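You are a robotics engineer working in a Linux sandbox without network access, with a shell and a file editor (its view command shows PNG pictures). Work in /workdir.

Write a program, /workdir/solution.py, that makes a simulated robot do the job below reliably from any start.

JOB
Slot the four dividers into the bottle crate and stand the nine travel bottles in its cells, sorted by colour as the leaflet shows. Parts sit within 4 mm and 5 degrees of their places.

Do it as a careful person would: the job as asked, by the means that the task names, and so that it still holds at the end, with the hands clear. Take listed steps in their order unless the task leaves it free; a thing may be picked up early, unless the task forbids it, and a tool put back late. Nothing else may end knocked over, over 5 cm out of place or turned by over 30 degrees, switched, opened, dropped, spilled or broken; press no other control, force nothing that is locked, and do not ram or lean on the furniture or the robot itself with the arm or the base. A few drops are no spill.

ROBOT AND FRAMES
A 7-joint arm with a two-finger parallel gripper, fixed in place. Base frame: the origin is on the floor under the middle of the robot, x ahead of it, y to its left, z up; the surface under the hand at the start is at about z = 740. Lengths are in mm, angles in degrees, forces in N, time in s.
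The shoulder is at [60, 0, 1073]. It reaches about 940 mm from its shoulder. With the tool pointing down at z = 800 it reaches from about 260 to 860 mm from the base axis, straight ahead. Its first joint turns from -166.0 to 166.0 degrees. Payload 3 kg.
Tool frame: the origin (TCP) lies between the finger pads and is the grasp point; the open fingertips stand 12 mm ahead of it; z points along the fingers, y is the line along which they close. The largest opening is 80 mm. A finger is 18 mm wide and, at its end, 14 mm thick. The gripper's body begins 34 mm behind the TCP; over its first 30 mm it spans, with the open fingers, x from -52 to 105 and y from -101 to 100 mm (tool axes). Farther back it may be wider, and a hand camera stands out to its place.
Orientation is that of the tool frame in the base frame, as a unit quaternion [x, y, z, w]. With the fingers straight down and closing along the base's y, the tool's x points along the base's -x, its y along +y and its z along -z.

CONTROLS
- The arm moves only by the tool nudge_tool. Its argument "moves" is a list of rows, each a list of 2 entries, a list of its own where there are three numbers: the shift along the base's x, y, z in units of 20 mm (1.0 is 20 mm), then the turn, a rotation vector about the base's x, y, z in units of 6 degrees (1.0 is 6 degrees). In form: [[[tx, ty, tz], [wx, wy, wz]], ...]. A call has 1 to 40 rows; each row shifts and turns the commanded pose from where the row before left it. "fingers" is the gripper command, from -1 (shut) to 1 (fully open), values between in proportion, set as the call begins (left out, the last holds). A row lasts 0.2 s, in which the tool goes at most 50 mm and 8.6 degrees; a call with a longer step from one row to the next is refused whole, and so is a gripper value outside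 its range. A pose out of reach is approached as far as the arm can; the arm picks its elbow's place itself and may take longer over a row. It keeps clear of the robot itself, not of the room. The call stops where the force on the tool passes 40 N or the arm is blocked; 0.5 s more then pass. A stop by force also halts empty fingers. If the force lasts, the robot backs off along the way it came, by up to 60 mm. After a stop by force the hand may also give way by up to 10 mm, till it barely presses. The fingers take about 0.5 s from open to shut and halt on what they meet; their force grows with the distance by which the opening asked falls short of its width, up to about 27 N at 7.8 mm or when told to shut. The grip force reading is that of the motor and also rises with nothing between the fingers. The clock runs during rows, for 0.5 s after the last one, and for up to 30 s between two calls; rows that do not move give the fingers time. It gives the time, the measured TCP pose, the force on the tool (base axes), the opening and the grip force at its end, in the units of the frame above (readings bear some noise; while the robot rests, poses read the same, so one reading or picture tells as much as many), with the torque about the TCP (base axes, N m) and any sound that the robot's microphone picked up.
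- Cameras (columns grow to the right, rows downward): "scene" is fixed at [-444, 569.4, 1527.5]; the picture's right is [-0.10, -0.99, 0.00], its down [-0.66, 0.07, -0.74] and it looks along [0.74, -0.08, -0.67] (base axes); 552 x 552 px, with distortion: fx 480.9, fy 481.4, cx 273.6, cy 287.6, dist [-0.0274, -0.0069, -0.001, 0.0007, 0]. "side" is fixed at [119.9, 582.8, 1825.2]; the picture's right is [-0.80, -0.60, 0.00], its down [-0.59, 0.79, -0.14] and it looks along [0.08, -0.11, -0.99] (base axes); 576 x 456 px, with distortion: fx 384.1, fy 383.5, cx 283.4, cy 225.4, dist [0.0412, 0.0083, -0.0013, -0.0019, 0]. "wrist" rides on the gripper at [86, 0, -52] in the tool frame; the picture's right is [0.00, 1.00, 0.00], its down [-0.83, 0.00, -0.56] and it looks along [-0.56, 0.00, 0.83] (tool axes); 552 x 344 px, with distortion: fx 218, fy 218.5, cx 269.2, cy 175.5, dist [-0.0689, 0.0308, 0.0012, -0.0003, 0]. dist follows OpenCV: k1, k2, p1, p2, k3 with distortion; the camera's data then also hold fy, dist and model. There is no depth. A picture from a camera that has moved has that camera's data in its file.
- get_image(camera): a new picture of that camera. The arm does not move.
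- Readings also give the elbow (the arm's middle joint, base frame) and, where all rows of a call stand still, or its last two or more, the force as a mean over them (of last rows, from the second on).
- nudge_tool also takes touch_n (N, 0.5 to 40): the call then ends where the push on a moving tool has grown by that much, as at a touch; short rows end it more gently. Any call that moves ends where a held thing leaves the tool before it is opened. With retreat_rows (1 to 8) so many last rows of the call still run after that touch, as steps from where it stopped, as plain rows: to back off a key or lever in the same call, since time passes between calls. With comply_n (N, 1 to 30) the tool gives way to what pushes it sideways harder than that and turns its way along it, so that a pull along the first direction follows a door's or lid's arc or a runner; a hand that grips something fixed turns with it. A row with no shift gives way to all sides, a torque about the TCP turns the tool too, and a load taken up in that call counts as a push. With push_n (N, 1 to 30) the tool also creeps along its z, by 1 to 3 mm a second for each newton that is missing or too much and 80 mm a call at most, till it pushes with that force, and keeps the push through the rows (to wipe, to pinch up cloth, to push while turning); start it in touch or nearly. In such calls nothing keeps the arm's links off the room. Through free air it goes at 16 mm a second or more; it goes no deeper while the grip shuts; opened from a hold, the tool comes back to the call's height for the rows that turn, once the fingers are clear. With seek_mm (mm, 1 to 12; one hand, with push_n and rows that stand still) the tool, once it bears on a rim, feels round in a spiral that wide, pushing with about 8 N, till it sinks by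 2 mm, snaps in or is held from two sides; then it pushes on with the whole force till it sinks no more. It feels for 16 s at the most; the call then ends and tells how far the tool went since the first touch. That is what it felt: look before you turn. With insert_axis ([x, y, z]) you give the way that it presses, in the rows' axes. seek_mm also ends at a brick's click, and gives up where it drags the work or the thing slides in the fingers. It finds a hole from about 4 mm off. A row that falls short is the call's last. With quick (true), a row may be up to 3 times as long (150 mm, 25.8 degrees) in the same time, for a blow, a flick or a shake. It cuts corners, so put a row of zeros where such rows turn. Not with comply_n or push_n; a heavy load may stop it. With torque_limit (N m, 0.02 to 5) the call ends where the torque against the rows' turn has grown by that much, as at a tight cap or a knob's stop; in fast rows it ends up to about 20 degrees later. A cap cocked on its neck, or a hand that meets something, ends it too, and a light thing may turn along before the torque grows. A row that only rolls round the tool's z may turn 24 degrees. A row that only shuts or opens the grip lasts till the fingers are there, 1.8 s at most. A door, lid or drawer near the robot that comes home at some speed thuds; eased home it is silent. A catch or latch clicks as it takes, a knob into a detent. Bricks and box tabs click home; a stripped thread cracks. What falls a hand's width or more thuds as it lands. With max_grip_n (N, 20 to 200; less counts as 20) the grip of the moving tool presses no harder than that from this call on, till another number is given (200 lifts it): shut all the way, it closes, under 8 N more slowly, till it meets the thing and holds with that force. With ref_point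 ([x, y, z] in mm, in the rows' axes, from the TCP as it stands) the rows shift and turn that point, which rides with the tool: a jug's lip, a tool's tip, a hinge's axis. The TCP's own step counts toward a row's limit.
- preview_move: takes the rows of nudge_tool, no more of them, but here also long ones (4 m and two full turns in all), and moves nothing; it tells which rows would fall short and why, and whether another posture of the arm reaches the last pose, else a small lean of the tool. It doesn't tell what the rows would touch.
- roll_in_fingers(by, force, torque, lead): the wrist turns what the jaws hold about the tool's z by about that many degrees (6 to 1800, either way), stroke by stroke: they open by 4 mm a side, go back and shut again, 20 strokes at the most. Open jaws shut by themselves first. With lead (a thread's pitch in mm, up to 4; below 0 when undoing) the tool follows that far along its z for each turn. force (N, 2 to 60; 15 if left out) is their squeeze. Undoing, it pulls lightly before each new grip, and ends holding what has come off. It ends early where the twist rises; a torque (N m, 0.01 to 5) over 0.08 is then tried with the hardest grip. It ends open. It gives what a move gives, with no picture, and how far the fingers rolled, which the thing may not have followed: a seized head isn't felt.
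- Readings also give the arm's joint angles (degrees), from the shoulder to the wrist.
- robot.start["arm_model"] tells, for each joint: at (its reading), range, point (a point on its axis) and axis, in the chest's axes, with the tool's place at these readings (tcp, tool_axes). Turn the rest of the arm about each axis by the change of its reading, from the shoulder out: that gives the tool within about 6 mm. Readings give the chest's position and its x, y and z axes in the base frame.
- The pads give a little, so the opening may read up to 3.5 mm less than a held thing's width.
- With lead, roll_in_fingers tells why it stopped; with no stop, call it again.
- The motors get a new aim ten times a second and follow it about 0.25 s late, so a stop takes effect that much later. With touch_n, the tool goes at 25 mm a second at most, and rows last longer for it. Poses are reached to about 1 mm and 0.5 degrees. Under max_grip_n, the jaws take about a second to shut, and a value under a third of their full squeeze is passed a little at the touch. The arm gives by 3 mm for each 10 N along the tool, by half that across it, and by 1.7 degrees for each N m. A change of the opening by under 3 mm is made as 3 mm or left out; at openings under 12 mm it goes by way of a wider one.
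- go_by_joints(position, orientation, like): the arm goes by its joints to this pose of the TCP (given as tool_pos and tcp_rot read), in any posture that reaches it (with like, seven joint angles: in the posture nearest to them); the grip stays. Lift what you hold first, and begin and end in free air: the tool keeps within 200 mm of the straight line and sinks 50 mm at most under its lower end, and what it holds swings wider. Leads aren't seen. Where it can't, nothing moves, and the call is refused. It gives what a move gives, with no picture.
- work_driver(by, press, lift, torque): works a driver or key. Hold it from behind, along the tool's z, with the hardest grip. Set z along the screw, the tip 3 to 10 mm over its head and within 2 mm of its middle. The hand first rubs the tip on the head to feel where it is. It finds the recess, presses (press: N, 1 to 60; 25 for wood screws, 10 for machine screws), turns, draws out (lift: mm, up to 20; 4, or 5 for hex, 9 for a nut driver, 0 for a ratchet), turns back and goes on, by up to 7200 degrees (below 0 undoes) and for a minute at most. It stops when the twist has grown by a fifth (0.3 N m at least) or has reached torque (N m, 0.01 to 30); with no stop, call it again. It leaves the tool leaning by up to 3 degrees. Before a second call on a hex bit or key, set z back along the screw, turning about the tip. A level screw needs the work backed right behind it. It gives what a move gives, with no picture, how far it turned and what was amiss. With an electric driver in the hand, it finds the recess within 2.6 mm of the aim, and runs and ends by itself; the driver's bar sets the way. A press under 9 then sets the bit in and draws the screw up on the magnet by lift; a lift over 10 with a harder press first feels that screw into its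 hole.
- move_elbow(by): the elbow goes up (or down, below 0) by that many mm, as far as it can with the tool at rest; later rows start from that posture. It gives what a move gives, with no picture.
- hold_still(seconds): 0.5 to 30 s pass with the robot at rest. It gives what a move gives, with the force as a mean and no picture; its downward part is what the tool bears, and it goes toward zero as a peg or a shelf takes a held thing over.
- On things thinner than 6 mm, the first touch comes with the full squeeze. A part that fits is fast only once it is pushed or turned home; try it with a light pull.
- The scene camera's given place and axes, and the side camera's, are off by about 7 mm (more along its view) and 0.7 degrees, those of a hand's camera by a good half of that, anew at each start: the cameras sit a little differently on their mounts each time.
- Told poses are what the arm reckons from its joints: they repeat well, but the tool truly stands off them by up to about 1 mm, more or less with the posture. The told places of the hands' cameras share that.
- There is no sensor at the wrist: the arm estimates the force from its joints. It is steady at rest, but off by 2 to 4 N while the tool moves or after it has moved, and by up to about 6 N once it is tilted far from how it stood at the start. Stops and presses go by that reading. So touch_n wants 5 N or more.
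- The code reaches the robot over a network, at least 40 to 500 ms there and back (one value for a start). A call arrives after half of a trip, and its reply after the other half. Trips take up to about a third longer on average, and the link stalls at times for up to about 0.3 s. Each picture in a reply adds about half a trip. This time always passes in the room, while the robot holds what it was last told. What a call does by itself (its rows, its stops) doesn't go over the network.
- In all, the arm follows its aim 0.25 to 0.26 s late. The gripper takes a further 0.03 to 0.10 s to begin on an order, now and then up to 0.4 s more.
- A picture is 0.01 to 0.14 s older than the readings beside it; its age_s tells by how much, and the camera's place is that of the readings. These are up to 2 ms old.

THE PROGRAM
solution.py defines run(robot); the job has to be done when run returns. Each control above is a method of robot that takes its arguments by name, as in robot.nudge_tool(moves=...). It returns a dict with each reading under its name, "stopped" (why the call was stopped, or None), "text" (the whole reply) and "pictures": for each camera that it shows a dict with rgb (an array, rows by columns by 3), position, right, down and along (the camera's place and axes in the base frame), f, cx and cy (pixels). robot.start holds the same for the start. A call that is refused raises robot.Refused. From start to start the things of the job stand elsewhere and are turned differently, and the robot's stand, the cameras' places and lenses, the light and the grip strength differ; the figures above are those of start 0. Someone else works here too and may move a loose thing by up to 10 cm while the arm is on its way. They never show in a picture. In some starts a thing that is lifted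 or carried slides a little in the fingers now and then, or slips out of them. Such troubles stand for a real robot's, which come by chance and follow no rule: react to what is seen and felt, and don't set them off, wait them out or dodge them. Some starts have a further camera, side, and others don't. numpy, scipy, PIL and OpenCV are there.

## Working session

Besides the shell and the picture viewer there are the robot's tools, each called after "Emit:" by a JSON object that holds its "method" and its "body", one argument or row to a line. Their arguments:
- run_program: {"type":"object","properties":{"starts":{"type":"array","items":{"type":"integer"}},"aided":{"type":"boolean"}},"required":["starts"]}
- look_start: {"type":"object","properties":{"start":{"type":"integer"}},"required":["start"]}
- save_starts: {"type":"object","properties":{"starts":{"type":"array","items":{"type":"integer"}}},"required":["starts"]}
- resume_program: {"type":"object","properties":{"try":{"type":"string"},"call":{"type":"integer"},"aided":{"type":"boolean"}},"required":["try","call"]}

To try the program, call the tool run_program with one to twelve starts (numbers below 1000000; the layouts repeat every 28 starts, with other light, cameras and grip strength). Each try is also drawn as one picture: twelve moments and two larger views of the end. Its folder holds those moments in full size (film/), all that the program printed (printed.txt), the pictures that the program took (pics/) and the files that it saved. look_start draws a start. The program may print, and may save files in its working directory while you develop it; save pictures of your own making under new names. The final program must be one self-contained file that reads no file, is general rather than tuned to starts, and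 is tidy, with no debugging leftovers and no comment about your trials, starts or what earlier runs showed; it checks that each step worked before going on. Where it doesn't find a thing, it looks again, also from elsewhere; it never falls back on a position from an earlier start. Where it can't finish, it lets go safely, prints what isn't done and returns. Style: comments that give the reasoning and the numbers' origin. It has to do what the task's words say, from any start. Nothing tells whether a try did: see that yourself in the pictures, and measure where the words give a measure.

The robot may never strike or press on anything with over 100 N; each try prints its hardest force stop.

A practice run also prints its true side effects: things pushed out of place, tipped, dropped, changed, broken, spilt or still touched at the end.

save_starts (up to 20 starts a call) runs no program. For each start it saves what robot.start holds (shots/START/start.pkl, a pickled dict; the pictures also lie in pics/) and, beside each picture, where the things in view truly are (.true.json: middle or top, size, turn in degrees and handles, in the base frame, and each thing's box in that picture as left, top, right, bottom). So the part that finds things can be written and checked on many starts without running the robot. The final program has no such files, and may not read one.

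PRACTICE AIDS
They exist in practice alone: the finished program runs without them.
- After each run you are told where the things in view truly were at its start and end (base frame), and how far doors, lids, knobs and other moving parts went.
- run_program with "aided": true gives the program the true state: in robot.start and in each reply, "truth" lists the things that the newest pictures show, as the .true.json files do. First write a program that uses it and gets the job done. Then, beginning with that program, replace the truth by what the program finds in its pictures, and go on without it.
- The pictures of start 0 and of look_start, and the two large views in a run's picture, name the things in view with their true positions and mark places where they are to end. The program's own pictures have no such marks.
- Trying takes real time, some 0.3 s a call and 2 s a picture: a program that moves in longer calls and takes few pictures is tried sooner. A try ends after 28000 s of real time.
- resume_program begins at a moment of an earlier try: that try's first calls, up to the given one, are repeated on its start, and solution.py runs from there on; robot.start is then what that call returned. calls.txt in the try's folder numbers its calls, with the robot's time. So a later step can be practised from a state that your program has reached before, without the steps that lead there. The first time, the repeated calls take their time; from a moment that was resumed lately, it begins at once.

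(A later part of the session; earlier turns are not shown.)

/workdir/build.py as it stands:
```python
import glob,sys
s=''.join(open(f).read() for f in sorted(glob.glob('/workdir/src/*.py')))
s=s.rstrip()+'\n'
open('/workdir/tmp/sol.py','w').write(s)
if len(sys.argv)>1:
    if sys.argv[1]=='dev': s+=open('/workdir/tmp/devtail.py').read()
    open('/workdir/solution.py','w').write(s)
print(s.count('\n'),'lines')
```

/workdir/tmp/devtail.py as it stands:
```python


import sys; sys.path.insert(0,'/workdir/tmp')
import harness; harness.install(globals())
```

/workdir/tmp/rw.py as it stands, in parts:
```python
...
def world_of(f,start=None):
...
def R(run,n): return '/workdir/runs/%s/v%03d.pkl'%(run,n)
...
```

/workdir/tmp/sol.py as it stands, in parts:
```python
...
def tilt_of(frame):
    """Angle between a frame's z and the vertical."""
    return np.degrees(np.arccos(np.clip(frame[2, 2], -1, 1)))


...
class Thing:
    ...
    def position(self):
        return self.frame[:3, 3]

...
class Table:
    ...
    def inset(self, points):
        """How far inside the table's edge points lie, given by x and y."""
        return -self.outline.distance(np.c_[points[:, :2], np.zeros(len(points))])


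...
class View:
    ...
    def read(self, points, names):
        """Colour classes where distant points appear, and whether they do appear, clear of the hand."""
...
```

Emit:
{"method": "resume_program", "body": {
  "try": "029_start459",
  "call": 60,
  "aided": true
}}

```text
start 459: the program ran to its end; ended at 637 s after 262 calls; force stops 0; side effects: none; picture: runs/030_start459/film.png
truly, at the start (base frame, mm): long divider middle [818.0, -79.0, 783.0], turned -148.0 degrees; short divider middle [751.0, 28.0, 783.0], turned -148.0 degrees; long divider middle [751.0, -48.0, 783.0], turned -148.0 degrees; short divider middle [684.0, 60.0, 783.0], turned -148.0 degrees; pink travel bottle middle [296.0, -487.0, 814.0], turned -155.0 degrees; pink travel bottle middle [305.0, -344.0, 814.0], turned 150.0 degrees; pink travel bottle middle [301.0, -595.0, 814.0], turned 51.0 degrees; teal travel bottle middle [397.0, -471.0, 814.0], turned -139.0 degrees; teal travel bottle middle [208.0, -532.0, 814.0], turned -143.0 degrees; teal travel bottle middle [235.0, -449.0, 814.0], turned -97.0 degrees; orange travel bottle middle [171.0, -416.0, 814.0], turned -34.0 degrees; orange travel bottle middle [335.0, -534.0, 814.0], turned -144.0 degrees; orange travel bottle middle [331.0, -407.0, 814.0], turned -144.0 degrees; parts board middle [270.0, -470.0, 744.0], turned -134.0 degrees; bottle crate middle [491.0, -251.0, 767.0], turned -135.0 degrees
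truly, at the end (base frame, mm): long divider middle [477.0, -237.0, 784.0], turned -135.0 degrees; short divider middle [470.0, -273.0, 784.0], turned 135.0 degrees; long divider middle [505.0, -266.0, 784.0], turned 45.0 degrees; short divider middle [513.0, -229.0, 784.0], turned 135.0 degrees; pink travel bottle middle [296.0, -487.0, 814.0], turned -155.0 degrees; pink travel bottle middle [305.0, -344.0, 814.0], turned 150.0 degrees; pink travel bottle middle [301.0, -595.0, 814.0], turned 51.0 degrees; teal travel bottle middle [397.0, -471.0, 814.0], turned -139.0 degrees; teal travel bottle middle [208.0, -532.0, 814.0], turned -143.0 degrees; teal travel bottle middle [235.0, -449.0, 814.0], turned -97.0 degrees; orange travel bottle middle [171.0, -416.0, 814.0], turned -34.0 degrees; orange travel bottle middle [335.0, -534.0, 814.0], turned -144.0 degrees; orange travel bottle middle [331.0, -407.0, 814.0], turned -144.0 degrees; bottle crate middle [491.0, -251.0, 767.0], turned -135.0 degrees; leaflet middle [702.0, -482.0, 873.0], turned -145.0 degrees; parts board middle [270.0, -470.0, 744.0], turned -134.0 degrees
```

```bash
cd /workdir && python3 tmp/sm.py 030 2>&1 | cut -c1-260; grep -v "   fit\|held" runs/030_start459/trace.txt | cut -c1-200 | head -30
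```

```text
030_start459 <v20 long160> l1 l_(t159) 
     c109[the long divider has not stayed where it was put.] <v51 long97> l_E(t97) ! l-1(t91) s1 s-1 
     c262[Not in place: pink bottle, pink bottle, pink bottle, teal bottle, teal] END 308s 
  34    0 c0 survey from v0
  81  189 c51 surveyed to v20 {} [-89. -67. -45. -23.  -1.] table 739.3 boards 2 True [('long', 160)]
  82  189 c51 MOVE ('long', 1) long [752. -46. 817.] tilt 0 grip [-15.   0. -22.] w 3 open 21 lean 0/0 -> ('long', 1) [ 506. -264.  819.] tilt 0 d0
  93  231 c61    grip 2.5 [-0.1  1.5 -0.8]
 126  276 c86 MOVE ('long', -1) long [ 634. -233.  741.] tilt 159 grip [-60.  -0. -60.] w 3 open 12 lean 22/41 -> None [ 740. -240.  742.] tilt 140 d1
 137  305 c96    grip 2.5 [-1.5  0.3 -0.4]
 139  307 c97    shortcut 13
 151  328 c109 PRINT Looking again: the long divider has not stayed where it was put.
 151  328 c109 survey from v36
 180  370 c140 surveyed to v51 {} [-89. -67. -45. -23.  -1.] table 739.3 boards 2 True [('long', 97)]
 182  370 c140 MOVE ('long', -1) long [ 743. -242.  743.] tilt 97 grip [  0.  16. -35.] w 70 open 80 lean 7/0 -> None [ 428. -453.  883.] tilt 89 d1
 193  411 c150    ! nudge_tool stopped in row 1: TOUCH [] [729.6, -212.1, 758.6] [-1.1, 3.5, 1.5] [-0.35, -0.14, -0.14] 79.5
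 194  414 c152    grip 68.8 [-2.4  3.6  5.1]
 196  416 c153    SHORT (np.float64(4.945705207551276), np.float64(0.3238207436414769)) [-19.2, 52.0, 0.9, 82.5, 5.2, 50.5, -47.0] t: 416.8 | tool_pos: [729.3, -211.5, 778.7] | tcp_rot: [-0.216, 0.975
 196  416 c153    shortcut 18
 209  440 c167 MOVE ('long', -1) long [ 428. -452.  881.] tilt 91 grip [-40.   0. -22.] w 3 open 21 lean 91/9 -> ('long', -1) [ 478. -236.  819.] tilt 0 d0
 216  461 c176    grip 2.5 [-1.4  3.3  3.7]
 244  505 c201 MOVE ('short', 1) short [750.  31. 817.] tilt 0 grip [  0.   0. -22.] w 3 open 21 lean 0/0 -> ('short', 1) [ 470. -271.  819.] tilt 0 d0
 251  531 c211    grip 2.5 [-0.7  2.4  1.6]
 276  571 c232 MOVE ('short', -1) short [684.  62. 817.] tilt 0 grip [  0.   0. -22.] w 3 open 21 lean 0/0 -> ('short', -1) [ 514. -229.  819.] tilt 0 d0
 284  598 c242    grip 2.5 [-2.   1.8  0.7]
 308  637 c262 PRINT Not in place: pink bottle, pink bottle, pink bottle, teal bottle, teal bottle, teal bottle, orange bottle, orange bottle, orange bottle.
 308  637 c262 END
```

Emit:
{"method": "resume_program", "body": {
  "try": "029_start466",
  "call": 309,
  "aided": true
}}

```text
start 466: the program ran to its end; ended at 982 s after 207 calls; force stops 0; side effects: none; picture: runs/031_start466/film.png
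truly, at the start (base frame, mm): long divider middle [153.0, 788.0, 783.0], turned -43.0 degrees; short divider middle [67.0, 695.0, 783.0], turned -43.0 degrees; long divider middle [140.0, 715.0, 783.0], turned -43.0 degrees; short divider middle [54.0, 623.0, 783.0], turned -43.0 degrees; pink travel bottle middle [485.0, 313.0, 814.0], turned -42.0 degrees; pink travel bottle middle [249.0, 361.0, 755.0], turned 34.0 degrees; pink travel bottle middle [575.0, 452.0, 806.0], turned 149.0 degrees; teal travel bottle middle [464.0, 575.0, 755.0], turned -126.0 degrees; teal travel bottle middle [544.0, 247.0, 814.0], turned -57.0 degrees; teal travel bottle middle [447.0, 262.0, 814.0], turned 142.0 degrees; orange travel bottle middle [501.0, 187.0, 814.0], turned 30.0 degrees; orange travel bottle middle [574.0, 335.0, 814.0], turned -141.0 degrees; orange travel bottle middle [426.0, 378.0, 814.0], turned -57.0 degrees; parts board middle [485.0, 313.0, 744.0], turned -48.0 degrees; bottle crate middle [286.0, 527.0, 767.0], turned -45.0 degrees; leaflet middle [475.0, 790.0, 873.0], turned -45.0 degrees
truly, at the end (base frame, mm): long divider middle [300.0, 541.0, 784.0], turned 135.0 degrees; short divider middle [265.0, 548.0, 784.0], turned 45.0 degrees; long divider middle [272.0, 514.0, 784.0], turned -45.0 degrees; short divider middle [308.0, 506.0, 784.0], turned -135.0 degrees; pink travel bottle middle [485.0, 313.0, 814.0], turned -42.0 degrees; pink travel bottle middle [599.0, 119.0, 755.0], turned 133.0 degrees; pink travel bottle middle [575.0, 452.0, 806.0], turned 149.0 degrees; teal travel bottle middle [722.0, 399.0, 755.0], turned 2.0 degrees; teal travel bottle middle [544.0, 247.0, 814.0], turned -57.0 degrees; teal travel bottle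 middle [447.0, 262.0, 814.0], turned 142.0 degrees; orange travel bottle middle [501.0, 187.0, 814.0], turned 30.0 degrees; orange travel bottle middle [574.0, 335.0, 814.0], turned -141.0 degrees; orange travel bottle middle [426.0, 378.0, 814.0], turned -57.0 degrees; bottle crate middle [286.0, 527.0, 767.0], turned -45.0 degrees; leaflet middle [475.0, 790.0, 873.0], turned -45.0 degrees; parts board middle [100.0, 701.0, 751.0], turned -43.0 degrees
```

```bash
cd /workdir && python3 tmp/sm.py 031 2>&1 | cut -c1-260; grep -v "   fit\|held" runs/031_start466/trace.txt | cut -c1-200 | head -30
```

```text
031_start466 <v41{'short': 1} p91t91short90> s_E(t89) s1(t89) ! ! ! 
     c157[the short divider did not go down into its place.] <v71 p92t91> 
     c207[Not in place: pink bottle, pink bottle, pink bottle, teal bottle, teal] END 557s 
 220    0 c0 survey from v0
 423  764 c94 surveyed to v41 {'short': 1} [18. 40. 62. 84.] table 739.6 boards 2 True [('pink', 91), ('teal', 91), ('short', 90)]
 428  764 c94 MOVE ('short', 1) short [319. 564. 821.] tilt 89 grip [  0.  16. -35.] w 70 open 80 lean 0/0 -> None [558. 482. 876.] tilt 89 d1
 440  814 c104    grip 69.1 [ 0.1 -2.3 -1. ]
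 441  816 c105    shortcut 4
 447  829 c115 MOVE ('short', 1) short [557. 482. 874.] tilt 89 grip [ 45.   0. -22.] w 3 open 21 lean 89/0 -> ('short', 1) [307. 505. 819.] tilt 0 d0
 455  850 c124    grip 2.7 [-4.2  0.3 -0.6]
 474  876 c139    ! nudge_tool stopped in row 1: TOUCH [] [338.6, 537.8, 866.1] [-0.9, -1.4, 2.0] [0.11, 0.09, 0.14] 2.7
 481  883 c148    ! nudge_tool stopped in row 1: TOUCH [] [339.0, 536.5, 865.9] [-0.9, -0.7, 1.5] [0.06, 0.31, 0.08] 2.7
 486  889 c155    ! nudge_tool stopped in row 1: TOUCH [] [338.4, 538.2, 866.0] [-0.9, -0.1, 0.7] [-0.06, 0.14, -0.03] 2.7
 487  890 c157 PRINT Looking again: the short divider did not go down into its place.
 487  890 c157 survey from v61
 520  919 c178 surveyed to v71 {} [18. 40. 62. 84.] table 739.6 boards 2 True [('pink', 92), ('teal', 91)]
 534  945 c185    grip 2.7 [-1.3 -0.7  1.9]
 557  982 c207 PRINT Not in place: pink bottle, pink bottle, pink bottle, teal bottle, teal bottle, teal bottle, orange bottle, orange bottle, orange bottle.
 557  982 c207 END
```

```bash
cd /workdir && rm tmp/INJECT && python3 build.py dev && cp -r src tmp/src_032
```

```text
2434 lines
```

Emit:
{"method": "run_program", "body": {
  "starts": [476,479,483,485,487,492,494,501],
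  "aided": true
}}

```text
start 476: the program ran to its end; ended at 1319 s after 790 calls; force stops 0; side effects: none; picture: runs/032_start476/film.png
truly, at the start (base frame, mm): long divider middle [94.0, 830.0, 783.0], turned -34.0 degrees; short divider middle [23.0, 725.0, 783.0], turned -34.0 degrees; long divider middle [92.0, 756.0, 783.0], turned -34.0 degrees; short divider middle [21.0, 652.0, 783.0], turned -34.0 degrees; pink travel bottle middle [455.0, 341.0, 814.0], turned 92.0 degrees; pink travel bottle middle [337.0, 333.0, 814.0], turned -9.0 degrees; pink travel bottle middle [577.0, 342.0, 814.0], turned 92.0 degrees; teal travel bottle middle [434.0, 449.0, 814.0], turned -46.0 degrees; teal travel bottle middle [503.0, 263.0, 814.0], turned -51.0 degrees; teal travel bottle middle [394.0, 294.0, 814.0], turned 75.0 degrees; orange travel bottle middle [469.0, 209.0, 814.0], turned 155.0 degrees; orange travel bottle middle [595.0, 465.0, 765.0], turned 50.0 degrees; orange travel bottle middle [406.0, 388.0, 814.0], turned 22.0 degrees; bottle crate middle [251.0, 491.0, 767.0], turned -45.0 degrees; parts board middle [57.0, 740.0, 751.0], turned -34.0 degrees; leaflet middle [412.0, 803.0, 873.0], turned -42.0 degrees
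truly, at the end (base frame, mm): long divider middle [237.0, 477.0, 784.0], turned 135.0 degrees; short divider middle [272.0, 470.0, 784.0], turned -135.0 degrees; long divider middle [265.0, 506.0, 784.0], turned -45.0 degrees; short divider middle [229.0, 513.0, 784.0], turned -135.0 degrees; pink travel bottle middle [180.0, 506.0, 815.0], turned 136.0 degrees; pink travel bottle middle [208.0, 536.0, 815.0], turned -45.0 degrees; pink travel bottle middle [236.0, 563.0, 815.0], turned 135.0 degrees; teal travel bottle middle [222.0, 463.0, 815.0], turned -45.0 degrees; teal travel bottle middle [252.0, 492.0, 815.0], turned -47.0 degrees; teal travel bottle middle [280.0, 520.0, 815.0], turned 136.0 degrees; orange travel bottle middle [295.0, 448.0, 815.0], turned 133.0 degrees; orange travel bottle middle [266.0, 421.0, 815.0], turned -45.0 degrees; orange travel bottle middle [322.0, 475.0, 815.0], turned -43.0 degrees; bottle crate middle [251.0, 491.0, 767.0], turned -45.0 degrees; leaflet middle [412.0, 803.0, 873.0], turned -42.0 degrees; parts board middle [438.0, 322.0, 744.0], turned -42.0 degrees

start 479: the program ran to its end; ended at 786 s after 444 calls; force stops 0; side effects: none; picture: runs/032_start479/film.png
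truly, at the start (base frame, mm): long divider middle [193.0, 841.0, 783.0], turned -69.0 degrees; short divider middle [75.0, 796.0, 783.0], turned -69.0 degrees; long divider middle [150.0, 781.0, 783.0], turned -69.0 degrees; short divider middle [32.0, 736.0, 783.0], turned -69.0 degrees; pink travel bottle middle [506.0, 383.0, 814.0], turned -148.0 degrees; pink travel bottle middle [279.0, 411.0, 755.0], turned 69.0 degrees; pink travel bottle middle [616.0, 489.0, 806.0], turned -40.0 degrees; teal travel bottle middle [506.0, 468.0, 814.0], turned 89.0 degrees; teal travel bottle middle [609.0, 325.0, 814.0], turned -90.0 degrees; teal travel bottle middle [468.0, 314.0, 814.0], turned 114.0 degrees; orange travel bottle middle [510.0, 246.0, 814.0], turned 61.0 degrees; orange travel bottle middle [588.0, 412.0, 814.0], turned -56.0 degrees; orange travel bottle middle [376.0, 450.0, 797.0], turned -135.0 degrees; bottle crate middle [322.0, 562.0, 767.0], turned -45.0 degrees
truly, at the end (base frame, mm): long divider middle [307.0, 548.0, 784.0], turned -45.0 degrees; short divider middle [343.0, 541.0, 784.0], turned -135.0 degrees; long divider middle [335.0, 577.0, 784.0], turned -45.0 degrees; short divider middle [300.0, 584.0, 784.0], turned -135.0 degrees; pink travel bottle middle [280.0, 606.0, 815.0], turned 134.0 degrees; pink travel bottle middle [307.0, 634.0, 815.0], turned 135.0 degrees; pink travel bottle middle [250.0, 578.0, 815.0], turned 135.0 degrees; teal travel bottle middle [350.0, 592.0, 815.0], turned -47.0 degrees; teal travel bottle middle [321.0, 563.0, 815.0], turned 134.0 degrees; teal travel bottle middle [294.0, 534.0, 815.0], turned 134.0 degrees; orange travel bottle middle [335.0, 490.0, 815.0], turned -47.0 degrees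; orange travel bottle middle [365.0, 520.0, 815.0], turned 135.0 degrees; orange travel bottle middle [392.0, 548.0, 815.0], turned -46.0 degrees; bottle crate middle [322.0, 562.0, 767.0], turned -45.0 degrees; parts board middle [106.0, 786.0, 751.0], turned -69.0 degrees; parts board middle [521.0, 349.0, 744.0], turned -47.0 degrees

start 483: the program ran to its end; ended at 1044 s after 562 calls; force stops 0; side effects: none; picture: runs/032_start483/film.png
truly, at the start (base frame, mm): long divider middle [590.0, 450.0, 783.0], turned -97.0 degrees; short divider middle [464.0, 466.0, 783.0], turned -97.0 degrees; long divider middle [523.0, 418.0, 783.0], turned -97.0 degrees; short divider middle [398.0, 434.0, 783.0], turned -97.0 degrees; pink travel bottle middle [488.0, -224.0, 814.0], turned -68.0 degrees; pink travel bottle middle [403.0, -129.0, 814.0], turned 34.0 degrees; pink travel bottle middle [653.0, -525.0, 755.0], turned 77.0 degrees; teal travel bottle middle [578.0, 16.0, 755.0], turned -5.0 degrees; teal travel bottle middle [474.0, -324.0, 814.0], turned -61.0 degrees; teal travel bottle middle [383.0, -254.0, 814.0], turned 164.0 degrees; orange travel bottle middle [375.0, -326.0, 814.0], turned -59.0 degrees; orange travel bottle middle [567.0, -220.0, 814.0], turned -99.0 degrees; orange travel bottle middle [508.0, -98.0, 814.0], turned 110.0 degrees; parts board middle [475.0, -220.0, 744.0], turned -90.0 degrees; bottle crate middle [475.0, 70.0, 767.0], turned -90.0 degrees
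truly, at the end (base frame, mm): long divider middle [495.0, 71.0, 784.0], turned 90.0 degrees; short divider middle [475.0, 40.0, 784.0], turned -180.0 degrees; long divider middle [455.0, 70.0, 784.0], turned 90.0 degrees; short divider middle [475.0, 101.0, 784.0], turned -180.0 degrees; pink travel bottle middle [435.0, 133.0, 815.0], turned -92.0 degrees; pink travel bottle middle [517.0, 132.0, 815.0], turned -91.0 degrees; pink travel bottle middle [474.0, 131.0, 815.0], turned -90.0 degrees; teal travel bottle middle [435.0, 71.0, 815.0], turned 89.0 degrees; teal travel bottle middle [517.0, 71.0, 815.0], turned 89.0 degrees; teal travel bottle middle [476.0, 72.0, 815.0], turned -91.0 degrees; orange travel bottle middle [516.0, 10.0, 815.0], turned 91.0 degrees; orange travel bottle middle [435.0, 9.0, 815.0], turned 91.0 degrees; orange travel bottle middle [477.0, 10.0, 815.0], turned -88.0 degrees; bottle crate middle [475.0, 70.0, 767.0], turned -90.0 degrees; leaflet middle [844.0, 36.0, 873.0], turned -88.0 degrees; parts board middle [475.0, -220.0, 744.0], turned -90.0 degrees

start 485: the program ran to its end; ended at 1243 s after 745 calls; force stops 0; side effects: none; picture: runs/032_start485/film.png
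truly, at the start (base frame, mm): long divider middle [91.0, 827.0, 783.0], turned -36.0 degrees; short divider middle [17.0, 724.0, 783.0], turned -36.0 degrees; long divider middle [87.0, 754.0, 783.0], turned -36.0 degrees; short divider middle [14.0, 651.0, 783.0], turned -36.0 degrees; pink travel bottle middle [538.0, 287.0, 814.0], turned 129.0 degrees; pink travel bottle middle [344.0, 262.0, 814.0], turned -56.0 degrees; pink travel bottle middle [638.0, 330.0, 806.0], turned -78.0 degrees; teal travel bottle middle [416.0, 541.0, 755.0], turned -160.0 degrees; teal travel bottle middle [507.0, 208.0, 814.0], turned -57.0 degrees; teal travel bottle middle [413.0, 215.0, 814.0], turned -163.0 degrees; orange travel bottle middle [439.0, 147.0, 814.0], turned -50.0 degrees; orange travel bottle middle [548.0, 478.0, 806.0], turned -166.0 degrees; orange travel bottle middle [377.0, 353.0, 814.0], turned 160.0 degrees; bottle crate middle [251.0, 491.0, 767.0], turned -45.0 degrees; parts board middle [448.0, 274.0, 744.0], turned -48.0 degrees; leaflet middle [459.0, 773.0, 873.0], turned -35.0 degrees
truly, at the end (base frame, mm): long divider middle [237.0, 477.0, 784.0], turned -45.0 degrees; short divider middle [273.0, 470.0, 784.0], turned -135.0 degrees; long divider middle [264.0, 506.0, 784.0], turned -45.0 degrees; short divider middle [230.0, 514.0, 784.0], turned -135.0 degrees; pink travel bottle middle [179.0, 507.0, 815.0], turned 133.0 degrees; pink travel bottle middle [237.0, 563.0, 815.0], turned -45.0 degrees; pink travel bottle middle [208.0, 535.0, 815.0], turned 135.0 degrees; teal travel bottle middle [279.0, 520.0, 815.0], turned 135.0 degrees; teal travel bottle middle [223.0, 464.0, 815.0], turned -47.0 degrees; teal travel bottle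 middle [250.0, 491.0, 815.0], turned 135.0 degrees; orange travel bottle middle [264.0, 420.0, 815.0], turned -45.0 degrees; orange travel bottle middle [321.0, 477.0, 815.0], turned 133.0 degrees; orange travel bottle middle [293.0, 450.0, 815.0], turned 136.0 degrees; bottle crate middle [251.0, 491.0, 767.0], turned -45.0 degrees; leaflet middle [459.0, 773.0, 873.0], turned -35.0 degrees; parts board middle [53.0, 740.0, 751.0], turned -36.0 degrees

start 487: the program ran to its end; ended at 774 s after 406 calls; force stops 0; side effects: none; picture: runs/032_start487/film.png
truly, at the start (base frame, mm): long divider middle [818.0, -79.0, 783.0], turned -148.0 degrees; short divider middle [751.0, 28.0, 783.0], turned -148.0 degrees; long divider middle [751.0, -48.0, 783.0], turned -148.0 degrees; short divider middle [684.0, 60.0, 783.0], turned -148.0 degrees; pink travel bottle middle [296.0, -487.0, 814.0], turned -155.0 degrees; pink travel bottle middle [305.0, -344.0, 814.0], turned 150.0 degrees; pink travel bottle middle [301.0, -595.0, 814.0], turned 51.0 degrees; teal travel bottle middle [397.0, -471.0, 814.0], turned -139.0 degrees; teal travel bottle middle [208.0, -532.0, 814.0], turned -143.0 degrees; teal travel bottle middle [235.0, -449.0, 814.0], turned -97.0 degrees; orange travel bottle middle [171.0, -416.0, 814.0], turned -34.0 degrees; orange travel bottle middle [335.0, -534.0, 814.0], turned -144.0 degrees; orange travel bottle middle [331.0, -407.0, 814.0], turned -144.0 degrees; bottle crate middle [491.0, -251.0, 767.0], turned -135.0 degrees; parts board middle [270.0, -470.0, 744.0], turned -134.0 degrees; leaflet middle [702.0, -482.0, 873.0], turned -145.0 degrees
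truly, at the end (base frame, mm): long divider middle [505.0, -265.0, 784.0], turned 45.0 degrees; short divider middle [470.0, -272.0, 784.0], turned 135.0 degrees; long divider middle [477.0, -237.0, 784.0], turned 45.0 degrees; short divider middle [513.0, -229.0, 784.0], turned 135.0 degrees; pink travel bottle middle [535.0, -208.0, 815.0], turned 44.0 degrees; pink travel bottle middle [564.0, -236.0, 815.0], turned -136.0 degrees; pink travel bottle middle [507.0, -180.0, 815.0], turned 44.0 degrees; teal travel bottle middle [465.0, -221.0, 815.0], turned 44.0 degrees; teal travel bottle middle [521.0, -280.0, 815.0], turned 45.0 degrees; teal travel bottle middle [492.0, -250.0, 815.0], turned 46.0 degrees; orange travel bottle middle [477.0, -321.0, 815.0], turned 45.0 degrees; orange travel bottle middle [421.0, -266.0, 815.0], turned 47.0 degrees; orange travel bottle middle [449.0, -294.0, 815.0], turned 45.0 degrees; bottle crate middle [491.0, -251.0, 767.0], turned -135.0 degrees; leaflet middle [702.0, -482.0, 873.0], turned -145.0 degrees

start 492: the program ran to its end; ended at 1384 s after 609 calls; force stops 0; side effects: none; picture: runs/032_start492/film.png
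truly, at the start (base frame, mm): long divider middle [72.0, 816.0, 783.0], turned -28.0 degrees; short divider middle [14.0, 704.0, 783.0], turned -28.0 degrees; long divider middle [79.0, 743.0, 783.0], turned -28.0 degrees; short divider middle [21.0, 630.0, 783.0], turned -28.0 degrees; pink travel bottle middle [491.0, 251.0, 814.0], turned -39.0 degrees; pink travel bottle middle [374.0, 282.0, 814.0], turned 155.0 degrees; pink travel bottle middle [705.0, 321.0, 755.0], turned -39.0 degrees; teal travel bottle middle [488.0, 566.0, 755.0], turned -46.0 degrees; teal travel bottle middle [595.0, 228.0, 814.0], turned -97.0 degrees; teal travel bottle middle [440.0, 205.0, 814.0], turned 151.0 degrees; orange travel bottle middle [506.0, 155.0, 814.0], turned -14.0 degrees; orange travel bottle middle [628.0, 461.0, 755.0], turned -51.0 degrees; orange travel bottle middle [381.0, 384.0, 797.0], turned -132.0 degrees; parts board middle [46.0, 723.0, 751.0], turned -28.0 degrees; bottle crate middle [286.0, 456.0, 767.0], turned -45.0 degrees
truly, at the end (base frame, mm): long divider middle [300.0, 471.0, 784.0], turned -45.0 degrees; short divider middle [264.0, 478.0, 784.0], turned -135.0 degrees; long divider middle [272.0, 442.0, 784.0], turned -45.0 degrees; short divider middle [308.0, 435.0, 784.0], turned -135.0 degrees; pink travel bottle middle [214.0, 470.0, 815.0], turned 135.0 degrees; pink travel bottle middle [271.0, 528.0, 815.0], turned 136.0 degrees; pink travel bottle middle [242.0, 499.0, 815.0], turned 136.0 degrees; teal travel bottle middle [286.0, 458.0, 815.0], turned 136.0 degrees; teal travel bottle middle [314.0, 485.0, 815.0], turned 132.0 degrees; teal travel bottle middle [257.0, 428.0, 815.0], turned 136.0 degrees; orange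 travel bottle middle [358.0, 441.0, 815.0], turned 134.0 degrees; orange travel bottle middle [329.0, 413.0, 815.0], turned 137.0 degrees; orange travel bottle middle [300.0, 385.0, 815.0], turned -45.0 degrees; bottle crate middle [286.0, 456.0, 767.0], turned -45.0 degrees; leaflet middle [483.0, 770.0, 873.0], turned -34.0 degrees; parts board middle [491.0, 251.0, 744.0], turned -45.0 degrees

start 494: the program ran to its end; ended at 1035 s after 496 calls; force stops 0; side effects: none; picture: runs/032_start494/film.png
truly, at the start (base frame, mm): long divider middle [153.0, 788.0, 783.0], turned -43.0 degrees; short divider middle [67.0, 695.0, 783.0], turned -43.0 degrees; long divider middle [140.0, 715.0, 783.0], turned -43.0 degrees; short divider middle [54.0, 623.0, 783.0], turned -43.0 degrees; pink travel bottle middle [485.0, 313.0, 814.0], turned -42.0 degrees; pink travel bottle middle [249.0, 361.0, 755.0], turned 34.0 degrees; pink travel bottle middle [575.0, 452.0, 806.0], turned 149.0 degrees; teal travel bottle middle [464.0, 575.0, 755.0], turned -126.0 degrees; teal travel bottle middle [544.0, 247.0, 814.0], turned -57.0 degrees; teal travel bottle middle [447.0, 262.0, 814.0], turned 142.0 degrees; orange travel bottle middle [501.0, 187.0, 814.0], turned 30.0 degrees; orange travel bottle middle [574.0, 335.0, 814.0], turned -141.0 degrees; orange travel bottle middle [426.0, 378.0, 814.0], turned -57.0 degrees; parts board middle [485.0, 313.0, 744.0], turned -48.0 degrees; bottle crate middle [286.0, 527.0, 767.0], turned -45.0 degrees
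truly, at the end (base frame, mm): long divider middle [301.0, 541.0, 784.0], turned -45.0 degrees; short divider middle [308.0, 505.0, 784.0], turned -135.0 degrees; long divider middle [272.0, 513.0, 784.0], turned -45.0 degrees; short divider middle [264.0, 549.0, 784.0], turned -135.0 degrees; pink travel bottle middle [214.0, 542.0, 815.0], turned -44.0 degrees; pink travel bottle middle [243.0, 569.0, 815.0], turned 135.0 degrees; pink travel bottle middle [271.0, 600.0, 815.0], turned -47.0 degrees; teal travel bottle middle [286.0, 529.0, 815.0], turned -45.0 degrees; teal travel bottle middle [259.0, 499.0, 815.0], turned -46.0 degrees; teal travel bottle middle [315.0, 555.0, 815.0], turned 134.0 degrees; orange travel bottle middle [358.0, 512.0, 815.0], turned -44.0 degrees; orange travel bottle middle [329.0, 485.0, 815.0], turned 136.0 degrees; orange travel bottle middle [301.0, 456.0, 815.0], turned 135.0 degrees; bottle crate middle [286.0, 527.0, 767.0], turned -45.0 degrees; leaflet middle [475.0, 790.0, 873.0], turned -45.0 degrees; parts board middle [100.0, 700.0, 751.0], turned -43.0 degrees

start 501: the program ran to its end; ended at 3140 s after 1751 calls; force stops 0; side effects: crate pink1 on the floor; picture: runs/032_start501/film.png
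truly, at the start (base frame, mm): long divider middle [159.0, 849.0, 783.0], turned -22.0 degrees; short divider middle [111.0, 732.0, 783.0], turned -22.0 degrees; long divider middle [172.0, 776.0, 783.0], turned -22.0 degrees; short divider middle [125.0, 659.0, 783.0], turned -22.0 degrees; pink travel bottle middle [530.0, 294.0, 814.0], turned -40.0 degrees; pink travel bottle middle [383.0, 287.0, 814.0], turned -178.0 degrees; pink travel bottle middle [734.0, 395.0, 765.0], turned 46.0 degrees; teal travel bottle middle [595.0, 504.0, 758.0], turned -45.0 degrees; teal travel bottle middle [593.0, 206.0, 814.0], turned 4.0 degrees; teal travel bottle middle [464.0, 267.0, 814.0], turned -130.0 degrees; orange travel bottle middle [515.0, 164.0, 814.0], turned 43.0 degrees; orange travel bottle middle [626.0, 368.0, 814.0], turned 67.0 degrees; orange travel bottle middle [504.0, 369.0, 814.0], turned -64.0 degrees; bottle crate middle [322.0, 491.0, 767.0], turned -45.0 degrees
truly, at the end (base frame, mm): long divider middle [308.0, 477.0, 784.0], turned -45.0 degrees; short divider middle [344.0, 469.0, 784.0], turned -135.0 degrees; long divider middle [336.0, 506.0, 784.0], turned 135.0 degrees; short divider middle [300.0, 513.0, 784.0], turned -135.0 degrees; pink travel bottle middle [530.0, 293.0, 814.0], turned -39.0 degrees; pink travel bottle middle [373.0, -150.0, 15.0], turned -66.0 degrees; pink travel bottle middle [734.0, 395.0, 765.0], turned 46.0 degrees; teal travel bottle middle [502.0, 541.0, 806.0], turned 51.0 degrees; teal travel bottle middle [593.0, 206.0, 814.0], turned 4.0 degrees; teal travel bottle middle [464.0, 267.0, 814.0], turned -130.0 degrees; orange travel bottle middle [515.0, 163.0, 814.0], turned 43.0 degrees;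 orange travel bottle middle [626.0, 367.0, 814.0], turned 67.0 degrees; orange travel bottle middle [504.0, 369.0, 814.0], turned -64.0 degrees; bottle crate middle [322.0, 491.0, 767.0], turned -45.0 degrees; parts board middle [530.0, 293.0, 744.0], turned -46.0 degrees
```

```bash
cd /workdir && python3 tmp/sm.py 032 2>&1 | cut -c1-230; grep -v "   fit\|held v" runs/032_start501/trace.txt | grep -B8 -A3 "slipped" | cut -c1-220
```

```text
032_start476 <v20 o91> l1 l-1 ! 
     c99[the long divider met something on its way down.] !!go 
     c113[SLIP.] <v51 o91long82> l_E(t81) ! l-1(t89) s1 s-1 p1 p-1 p0 
     c327!! stopped in row 3: the held thing left the tool [] 
     c327[SLIP.] <v116 o91> p0 t1 t-1 
     c420!! stopped in row 5: the held thing left the tool [] 
     c420[SLIP.] <v146 o91t92o95> t-1 slid(c465 -1,6,r0,0) t_(t91) t*(t90) 
     c502[a teal bottle GONE.] <v174 o92o95t91> t*(t90) t0x o1 
     c600!! stopped in row 3: the held thing left the tool [] 
     c600[SLIP.] <v203 o91o95> o1 o_(t91) o*(t90) o-1 slid(c718 -2,8,r1,0) o*(t95) o0x END 754s | off 1.1 yaw 1.8
032_start479 <v14 p91o45> o*(t44) p*(t90) l1 l-1 s1 s-1 p1 p-1 p0 t1 t-1 t0x o1 o-1 o0x END 452s | off 1.4 yaw 1.5
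032_start483 <v20 p91t91> t~(t90) ! <v37 p91t90> t~(t90) ! <v54 p90t92> t*(t91) l1 l-1 s1 s-1 p1 p-1 p_(t90) p*(t93) p0 t1 t-1 t0x o1 o-1 o0x END 645s | off 2.4 yaw 2.0
032_start485 <v17 t91> o* t_(t90) t*(t92) l1 slid(c125 1,7,r2,0) ! l-1 s1 s-1 p1 p-1 p0 slid(c308 -6,-7,r7,0) ! ! ! ! ! ! 
     c338[the pink bottle did not go down into its place.] <v104> slid(c351 1,-8,r-7,-1) ! ! slid(c362 -15,10,r8,0) slid(c365 18,15,r-7,-0) p0 slid(c391 -6,-7,r7,1) ! ! ! ! ! ! 
     c423[the pink bottle did not go down into its place.] <v135> slid(c436 4,12,r-8,-1) t1 t-1 t0x 
     c505!! stopped in row 6: the held thing left the tool [] 
     c505[SLIP.] <v177> t0x o1 o-1 o0x 
     c638!! stopped in row 6: the held thing left the tool [] 
     c638[SLIP.] <v209 o94> o_(t94) o*(t90) o0x END 793s | off 1.5 yaw 1.7
032_start487 <v17> l1 l-1 s1 s-1 p1 p-1 p0 t1 t-1 t0x o1 o-1 o0x END 448s | off 1.8 yaw 1.7
032_start492 <v20 p91t91o91o43> t_(t91) t_(t90) o*(t42) t_(t90) t*(t90) l1 l-1 s1 s-1 p1 p-1 p_(t90) p*(t92) p0 t1 t-1 t0x o1 o-1 o_(t90) o*(t90) o0x END 687s | off 1.5 yaw 2.5
032_start494 <v17 p90t91> p_(t90) t_(t91) l1 l-1 s1 s-1 ! p1 p-1 p*(t91) ! p0 t1 t-1 t*(t90) t0x o1 o-1 o0x END 584s | off 2.2 yaw 2.1
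032_start501 <v17 p91t88> t_(t87) t_(t91) t*(t91) l1 l-1 s1 s-1 p1 !!go 
     c255[SLIP.] <v87 p91> p1 
     c283[a pink bottle GONE.] <v100 p91> p1 
     c315[a pink bottle GONE.] <v114 p91> p1 
     c345[the pink bottle GONE.] <v127 p91> p1 
     c373[a pink bottle GONE.] <v140 p91> p1 
     c401[a pink bottle GONE.] <v153 p91> p1 
     c430[a pink bottle GONE.] <v166 p91> p1 
     c458[the pink bottle GONE.] <v179 p91> p1 
     c486[a pink bottle GONE.] <v192 p91> p1 
     c514[a pink bottle GONE.] <v205 p91> p1 
     c546[a pink bottle GONE.] <v219 p91> p1 
     c576[the pink bottle GONE.] <v232 p91> p1 
     c605[a pink bottle GONE.] <v245 p91> p1 
     c634[the pink bottle GONE.] <v258 p91> p1 
     c662[a pink bottle GONE.] <v271 p91> p1 
     c690[a pink bottle GONE.] <v284 p91> p1 
     c719[the pink bottle GONE.] <v297 p91> p1 
     c748[a pink bottle GONE.] <v310 p91> p1 
     c776[a pink bottle GONE.] <v323 p91> p1 
     c804[a pink bottle GONE.] <v336 p91> p1 
     c832[a pink bottle GONE.] <v349 p91> p1 
     c861[a pink bottle GONE.] <v362 p91> p1 
     c889[a pink bottle GONE.] <v375 p91> p1 
     c918[a pink bottle GONE.] <v388 p91> p1 
     c946[the pink bottle GONE.] <v401 p91> p1 
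     c975[the pink bottle GONE.] <v414 p91> p1 
     c1003[a pink bottle GONE.] <v427 p91> p1 
     c1032[a pink bottle GONE.] <v440 p91> p1 
     c1061[the pink bottle GONE.] <v453 p91> p1 
     c1089[a pink bottle GONE.] <v466 p91> p1 
     c1117[a pink bottle GONE.] <v479 p91> p1 
     c1146[a pink bottle GONE.] <v492 p91> p1 
     c1175[the pink bottle GONE.] <v505 p91> p1 
     c1203[a pink bottle GONE.] <v518 p91> p1 
     c1231[a pink bottle GONE.] <v531 p91> p1 
     c1259[a pink bottle GONE.] <v544 p91> p1 
     c1288[a pink bottle GONE.] <v557 p91> p1 
     c1316[the pink bottle GONE.] <v570 p91> p1 
     c1344[a pink bottle GONE.] <v583 p91> p1 
     c1373[a pink bottle GONE.] <v596 p91> p1 
     c1404[a pink bottle GONE.] <v610 p91> p1 
     c1433[a pink bottle GONE.] <v623 p91> p1 
     c1462[the pink bottle GONE.] <v636 p91> p1x 
     c1491[a pink bottle GONE.] <v649 p91> p1x 
     c1523[the pink bottle GONE.] <v663 p91> p1x 
     c1552[a pink bottle GONE.] <v676 p91> p1x 
     c1580[a pink bottle GONE.] <v689 p91> p1 
     c1609[a pink bottle GONE.] <v702 p91> p1 
     c1638[the pink bottle GONE.] <v715 p91> p1 
     c1666[a pink bottle GONE.] <v728 p91> p1 
     c1694[a pink bottle GONE.] <v741 p91> p1 
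     c1723[a pink bottle GONE.] <v754 p91> p1 
     c1751[a pink bottle GONE.] 
     c1751[Not in place: pink bottle, pink bottle, pink bottle, teal bottle, teal] END 1914s 
 226  317 c153    grip 2.7 [-1.  -1.9 10.6]
 255  355 c176 MOVE ('short', 1) short [111. 730. 817.] tilt 0 grip [  0.   0. -22.] w 3 open 21 lean 0/0 -> ('short', 1) [343. 468. 819.] tilt 0 d0
 262  379 c186    grip 2.4 [2.1 2.6 1.5]
 290  419 c211 MOVE ('short', -1) short [124. 657. 817.] tilt 0 grip [  0.   0. -22.] w 3 open 21 lean 0/0 -> ('short', -1) [300. 512. 819.] tilt 0 d0
 298  442 c221    grip 2.7 [-0.1  1.4  2.4]
 325  479 c242 MOVE ('pink', 1) pink [383. 286. 814.] tilt 0 grip [ 0.  0. 44.] w 30 open 48 lean 0/0 -> ('pink', 1) [306. 562. 815.] tilt 0 d0
 332  501 c252    grip 28.2 [1.6 2.4 0.6]
 335  507 c255    ! go_by_joints the held thing left the tool [] [378.3, 376.0, 1068.7] [-2.0, 3.0, -2.2] [-0.18, -0.22, 0.16] 0.0
 335  507 c255 PRINT Looking again: the part slipped out of the fingers.
 335  507 c255 survey from v75
 363  535 c280 surveyed to v87 {} [12. 34. 56. 78.] table 739.4 boards 2 True [('pink', 91)]
 363  535 c280 MOVE ('pink', 1) pink [295. 461. 815.] tilt 0 grip [ 0.  0. 44.] w 30 open 48 lean 0/0 -> ('pink', 1) [308. 561. 815.] tilt 0 d0
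```

```bash
cd /workdir/tmp && cat > a34.py <<'E'
from rw import *
import re
for f in sorted(glob.glob('/workdir/runs/0[123]*/trace.txt')):
    run=f.split('/')[-2]; L=open(f).read().splitlines(); mv=None
    for i,l in enumerate(L):
        m=re.search(r"MOVE \(.*?\) (\w+) \[(.*?)\] tilt (\d+).*-> (\(.*?\)|None) \[(.*?)\]",l)
        if m: mv=m
        if '   grip ' in l: tg=int(l.split()[1])
        s=re.search(r"! (\w+) .*left the tool \[.*?\] \[(.*?)\]",l)
        if s and mv:
            sv=[x for x in L[i:] if 'surveyed to' in x]
            if not sv: continue
            n=int(re.search(r"to v(\d+)",sv[0]).group(1))
            try: w,d=world_of(R(run,n)); w0,d0=world_of(R(run,int(re.search(r"from v(\d+)",[x for x in L[i:] if 'survey from' in x][0]).group(1))-1))
            except Exception as e: continue
            if not w.table: continue
            at=np.array(s.group(2).split(','),float); src=np.array(mv.group(2).split(),float); dst=np.array(mv.group(5).split(),float)
            new=[p for p in [*w.loose,*w.placed.values()] if p.kind==mv.group(1) and all(np.linalg.norm(p.position-q.position)>15 for q in [*w0.loose,*w0.placed.values()] if q.kind==p.kind and q.position[2]<900 and np.linalg.norm(q.position[:2]-src[:2])>15)]
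            I=lambda p:int(w.table.inset(p[None])[0])
            print(run[:3],run[9:],mv.group(1)[:2],'dt',int(l.split()[1])-tg,s.group(1)[:2],'z',int(at[2]-740),'moved',int(np.linalg.norm(at[:2]-src[:2])),'/',int(np.linalg.norm(dst[:2]-src[:2])),'inset src/at/dst',I(src),I(at),I(dst),'land',[(int(np.linalg.norm(p.position[:2]-at[:2])),I(p.position),int(tilt_of(p.frame))) for p in new])
E
python3 a34.py
```

```text
012 25 pi dt 5 go z 323 moved 15 / 286 inset src/at/dst 79 91 220 land [(79, 165, 90)]
012 25 te dt 1 nu z 43 moved 1 / 253 inset src/at/dst 75 74 113 land [(12, 63, 90)]
012 25 te dt 46 go z 331 moved 338 / 1 inset src/at/dst 112 223 113 land [(90, 132, 91)]
013 12 te dt 5 go z 320 moved 82 / 362 inset src/at/dst 194 207 125 land [(101, 276, 96)]
013 25 pi dt 10 nu z 150 moved 12 / 3 inset src/at/dst 114 108 113 land [(119, 227, 90)]
013 25 pi dt 4 nu z 102 moved 54 / 3 inset src/at/dst 86 42 84 land [(66, 94, 91)]
013 25 te dt 4 nu z 79 moved 26 / 1 inset src/at/dst 99 81 98 land [(102, 69, 90)]
013 25 te dt 13 nu z 143 moved 18 / 1 inset src/at/dst 113 113 113 land [(103, 193, 90)]
016 122 te dt 6 go z 325 moved 93 / 237 inset src/at/dst 249 222 138 land [(125, 177, 90)]
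016 122 te dt 2 nu z 53 moved 0 / 303 inset src/at/dst 177 176 169 land [(3, 178, 91)]
016 122 te dt 7 go z 321 moved 156 / 295 inset src/at/dst 82 141 137 land [(25, 119, 68)]
016 135 or dt 3 nu z 239 moved 1 / 152 inset src/at/dst 198 197 144 land [(66, 131, 91)]
016 35 lo dt 14 nu z 208 moved 380 / 391 inset src/at/dst 229 194 195 land []
016 44 pi dt 4 nu z 62 moved 0 / 2 inset src/at/dst 228 227 226 land [(14, 216, 90)]
016 44 pi dt 4 nu z 107 moved 37 / 1 inset src/at/dst 226 263 226 land [(29, 235, 90)]
016 74 te dt 20 nu z 81 moved 277 / 265 inset src/at/dst 300 196 212 land [(32, 204, 91)]
016 74 te dt 4 nu z 106 moved 38 / 0 inset src/at/dst 98 95 98 land [(53, 85, 90)]
016 74 or dt 4 nu z 321 moved 0 / 279 inset src/at/dst 246 245 219 land [(108, 263, 90)]
016 74 or dt 6 go z 322 moved 9 / 151 inset src/at/dst 172 176 219 land [(132, 44, 90)]
017 284 or dt 8 nu z 69 moved 12 / 42 inset src/at/dst 294 283 254 land [(6, 280, 90)]
017 285 or dt 6 go z 320 moved 17 / 111 inset src/at/dst 181 188 218 land [(26, 186, 90)]
017 300 sh dt 5 go z 329 moved 73 / 417 inset src/at/dst 178 191 182 land [(753, -441, 0)]
022 317 lo dt 14 nu z 198 moved 419 / 382 inset src/at/dst 171 165 165 land [(19, 164, 17)]
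022 317 pi dt 6 go z 323 moved 87 / 476 inset src/at/dst 226 314 184 land [(9, 304, 0)]
022 319 te dt 16 nu z 173 moved 324 / 324 inset src/at/dst 144 184 186 land [(1, 186, 0)]
022 319 te dt 6 go z 319 moved 29 / 179 inset src/at/dst 169 183 226 land [(1, 183, 0)]
022 323 pi dt 10 nu z 114 moved 63 / 109 inset src/at/dst 243 185 140 land [(6, 191, 91)]
023 330 pi dt 6 go z 324 moved 387 / 463 inset src/at/dst 223 263 215 land [(87, 249, 90)]
023 330 te dt 4 nu z 320 moved 1 / 330 inset src/at/dst 65 65 215 land [(97, 103, 92)]
023 330 te dt 20 nu z 88 moved 294 / 297 inset src/at/dst 104 206 200 land [(42, 196, 90)]
023 334 or dt 8 go z 321 moved 152 / 310 inset src/at/dst 100 179 219 land [(88, 195, 91)]
024 311 sh dt 8 nu z 190 moved 154 / 605 inset src/at/dst 200 236 78 land [(55, 277, 77)]
024 313 sh dt 5 nu z 282 moved 45 / 256 inset src/at/dst 127 94 178 land [(242, 199, 20)]
025 339 pi dt 6 go z 323 moved 137 / 341 inset src/at/dst 335 315 226 land [(89, 247, 90)]
025 339 or dt 3 nu z 300 moved 0 / 440 inset src/at/dst 99 99 184 land []
025 344 pi dt 8 go z 59 moved 42 / 66 inset src/at/dst 241 199 175 land [(12, 208, 91)]
025 353 or dt 3 nu z 51 moved 38 / 1 inset src/at/dst 219 248 220 land [(41, 217, 91)]
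025 357 te dt 4 nu z 319 moved 1 / 305 inset src/at/dst 67 68 137 land [(3, 66, 0)]
025 357 te dt 2 nu z 145 moved 0 / 209 inset src/at/dst 325 326 176 land [(3, 325, 0)]
027 403 sh dt 6 go z 329 moved 298 / 410 inset src/at/dst 156 191 170 land [(136, 311, 88)]
027 403 sh dt 9 go z 330 moved 374 / 223 inset src/at/dst 311 -50 268 land []
028 431 lo dt 7 go z 329 moved 194 / 333 inset src/at/dst 211 187 150 land [(49, 147, 87)]
028 445 sh dt 3 nu z 182 moved 3 / 234 inset src/at/dst 175 172 179 land [(18, 188, 0)]
029 464 sh dt 4 nu z 232 moved 35 / 82 inset src/at/dst 272 257 300 land [(27, 264, 89)]
032 476 lo dt 32 go z 330 moved 218 / 378 inset src/at/dst 173 255 150 land [(95, 185, 81)]
032 476 pi dt 3 nu z 247 moved 0 / 239 inset src/at/dst 118 117 170 land [(7, 115, 0)]
032 476 te dt 4 nu z 305 moved 1 / 345 inset src/at/dst 186 186 130 land [(79, 115, 91)]
032 476 or dt 3 nu z 231 moved 1 / 122 inset src/at/dst 207 206 210 land [(2, 204, 0)]
032 485 te dt 2 nu z 152 moved 0 / 320 inset src/at/dst 101 101 178 land [(5, 99, 0)]
032 485 or dt 4 nu z 319 moved 0 / 125 inset src/at/dst 172 172 179 land [(118, 284, 94)]
032 501 pi dt 6 go z 328 moved 90 / 286 inset src/at/dst 77 137 217 land [(118, 138, 0)]
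```

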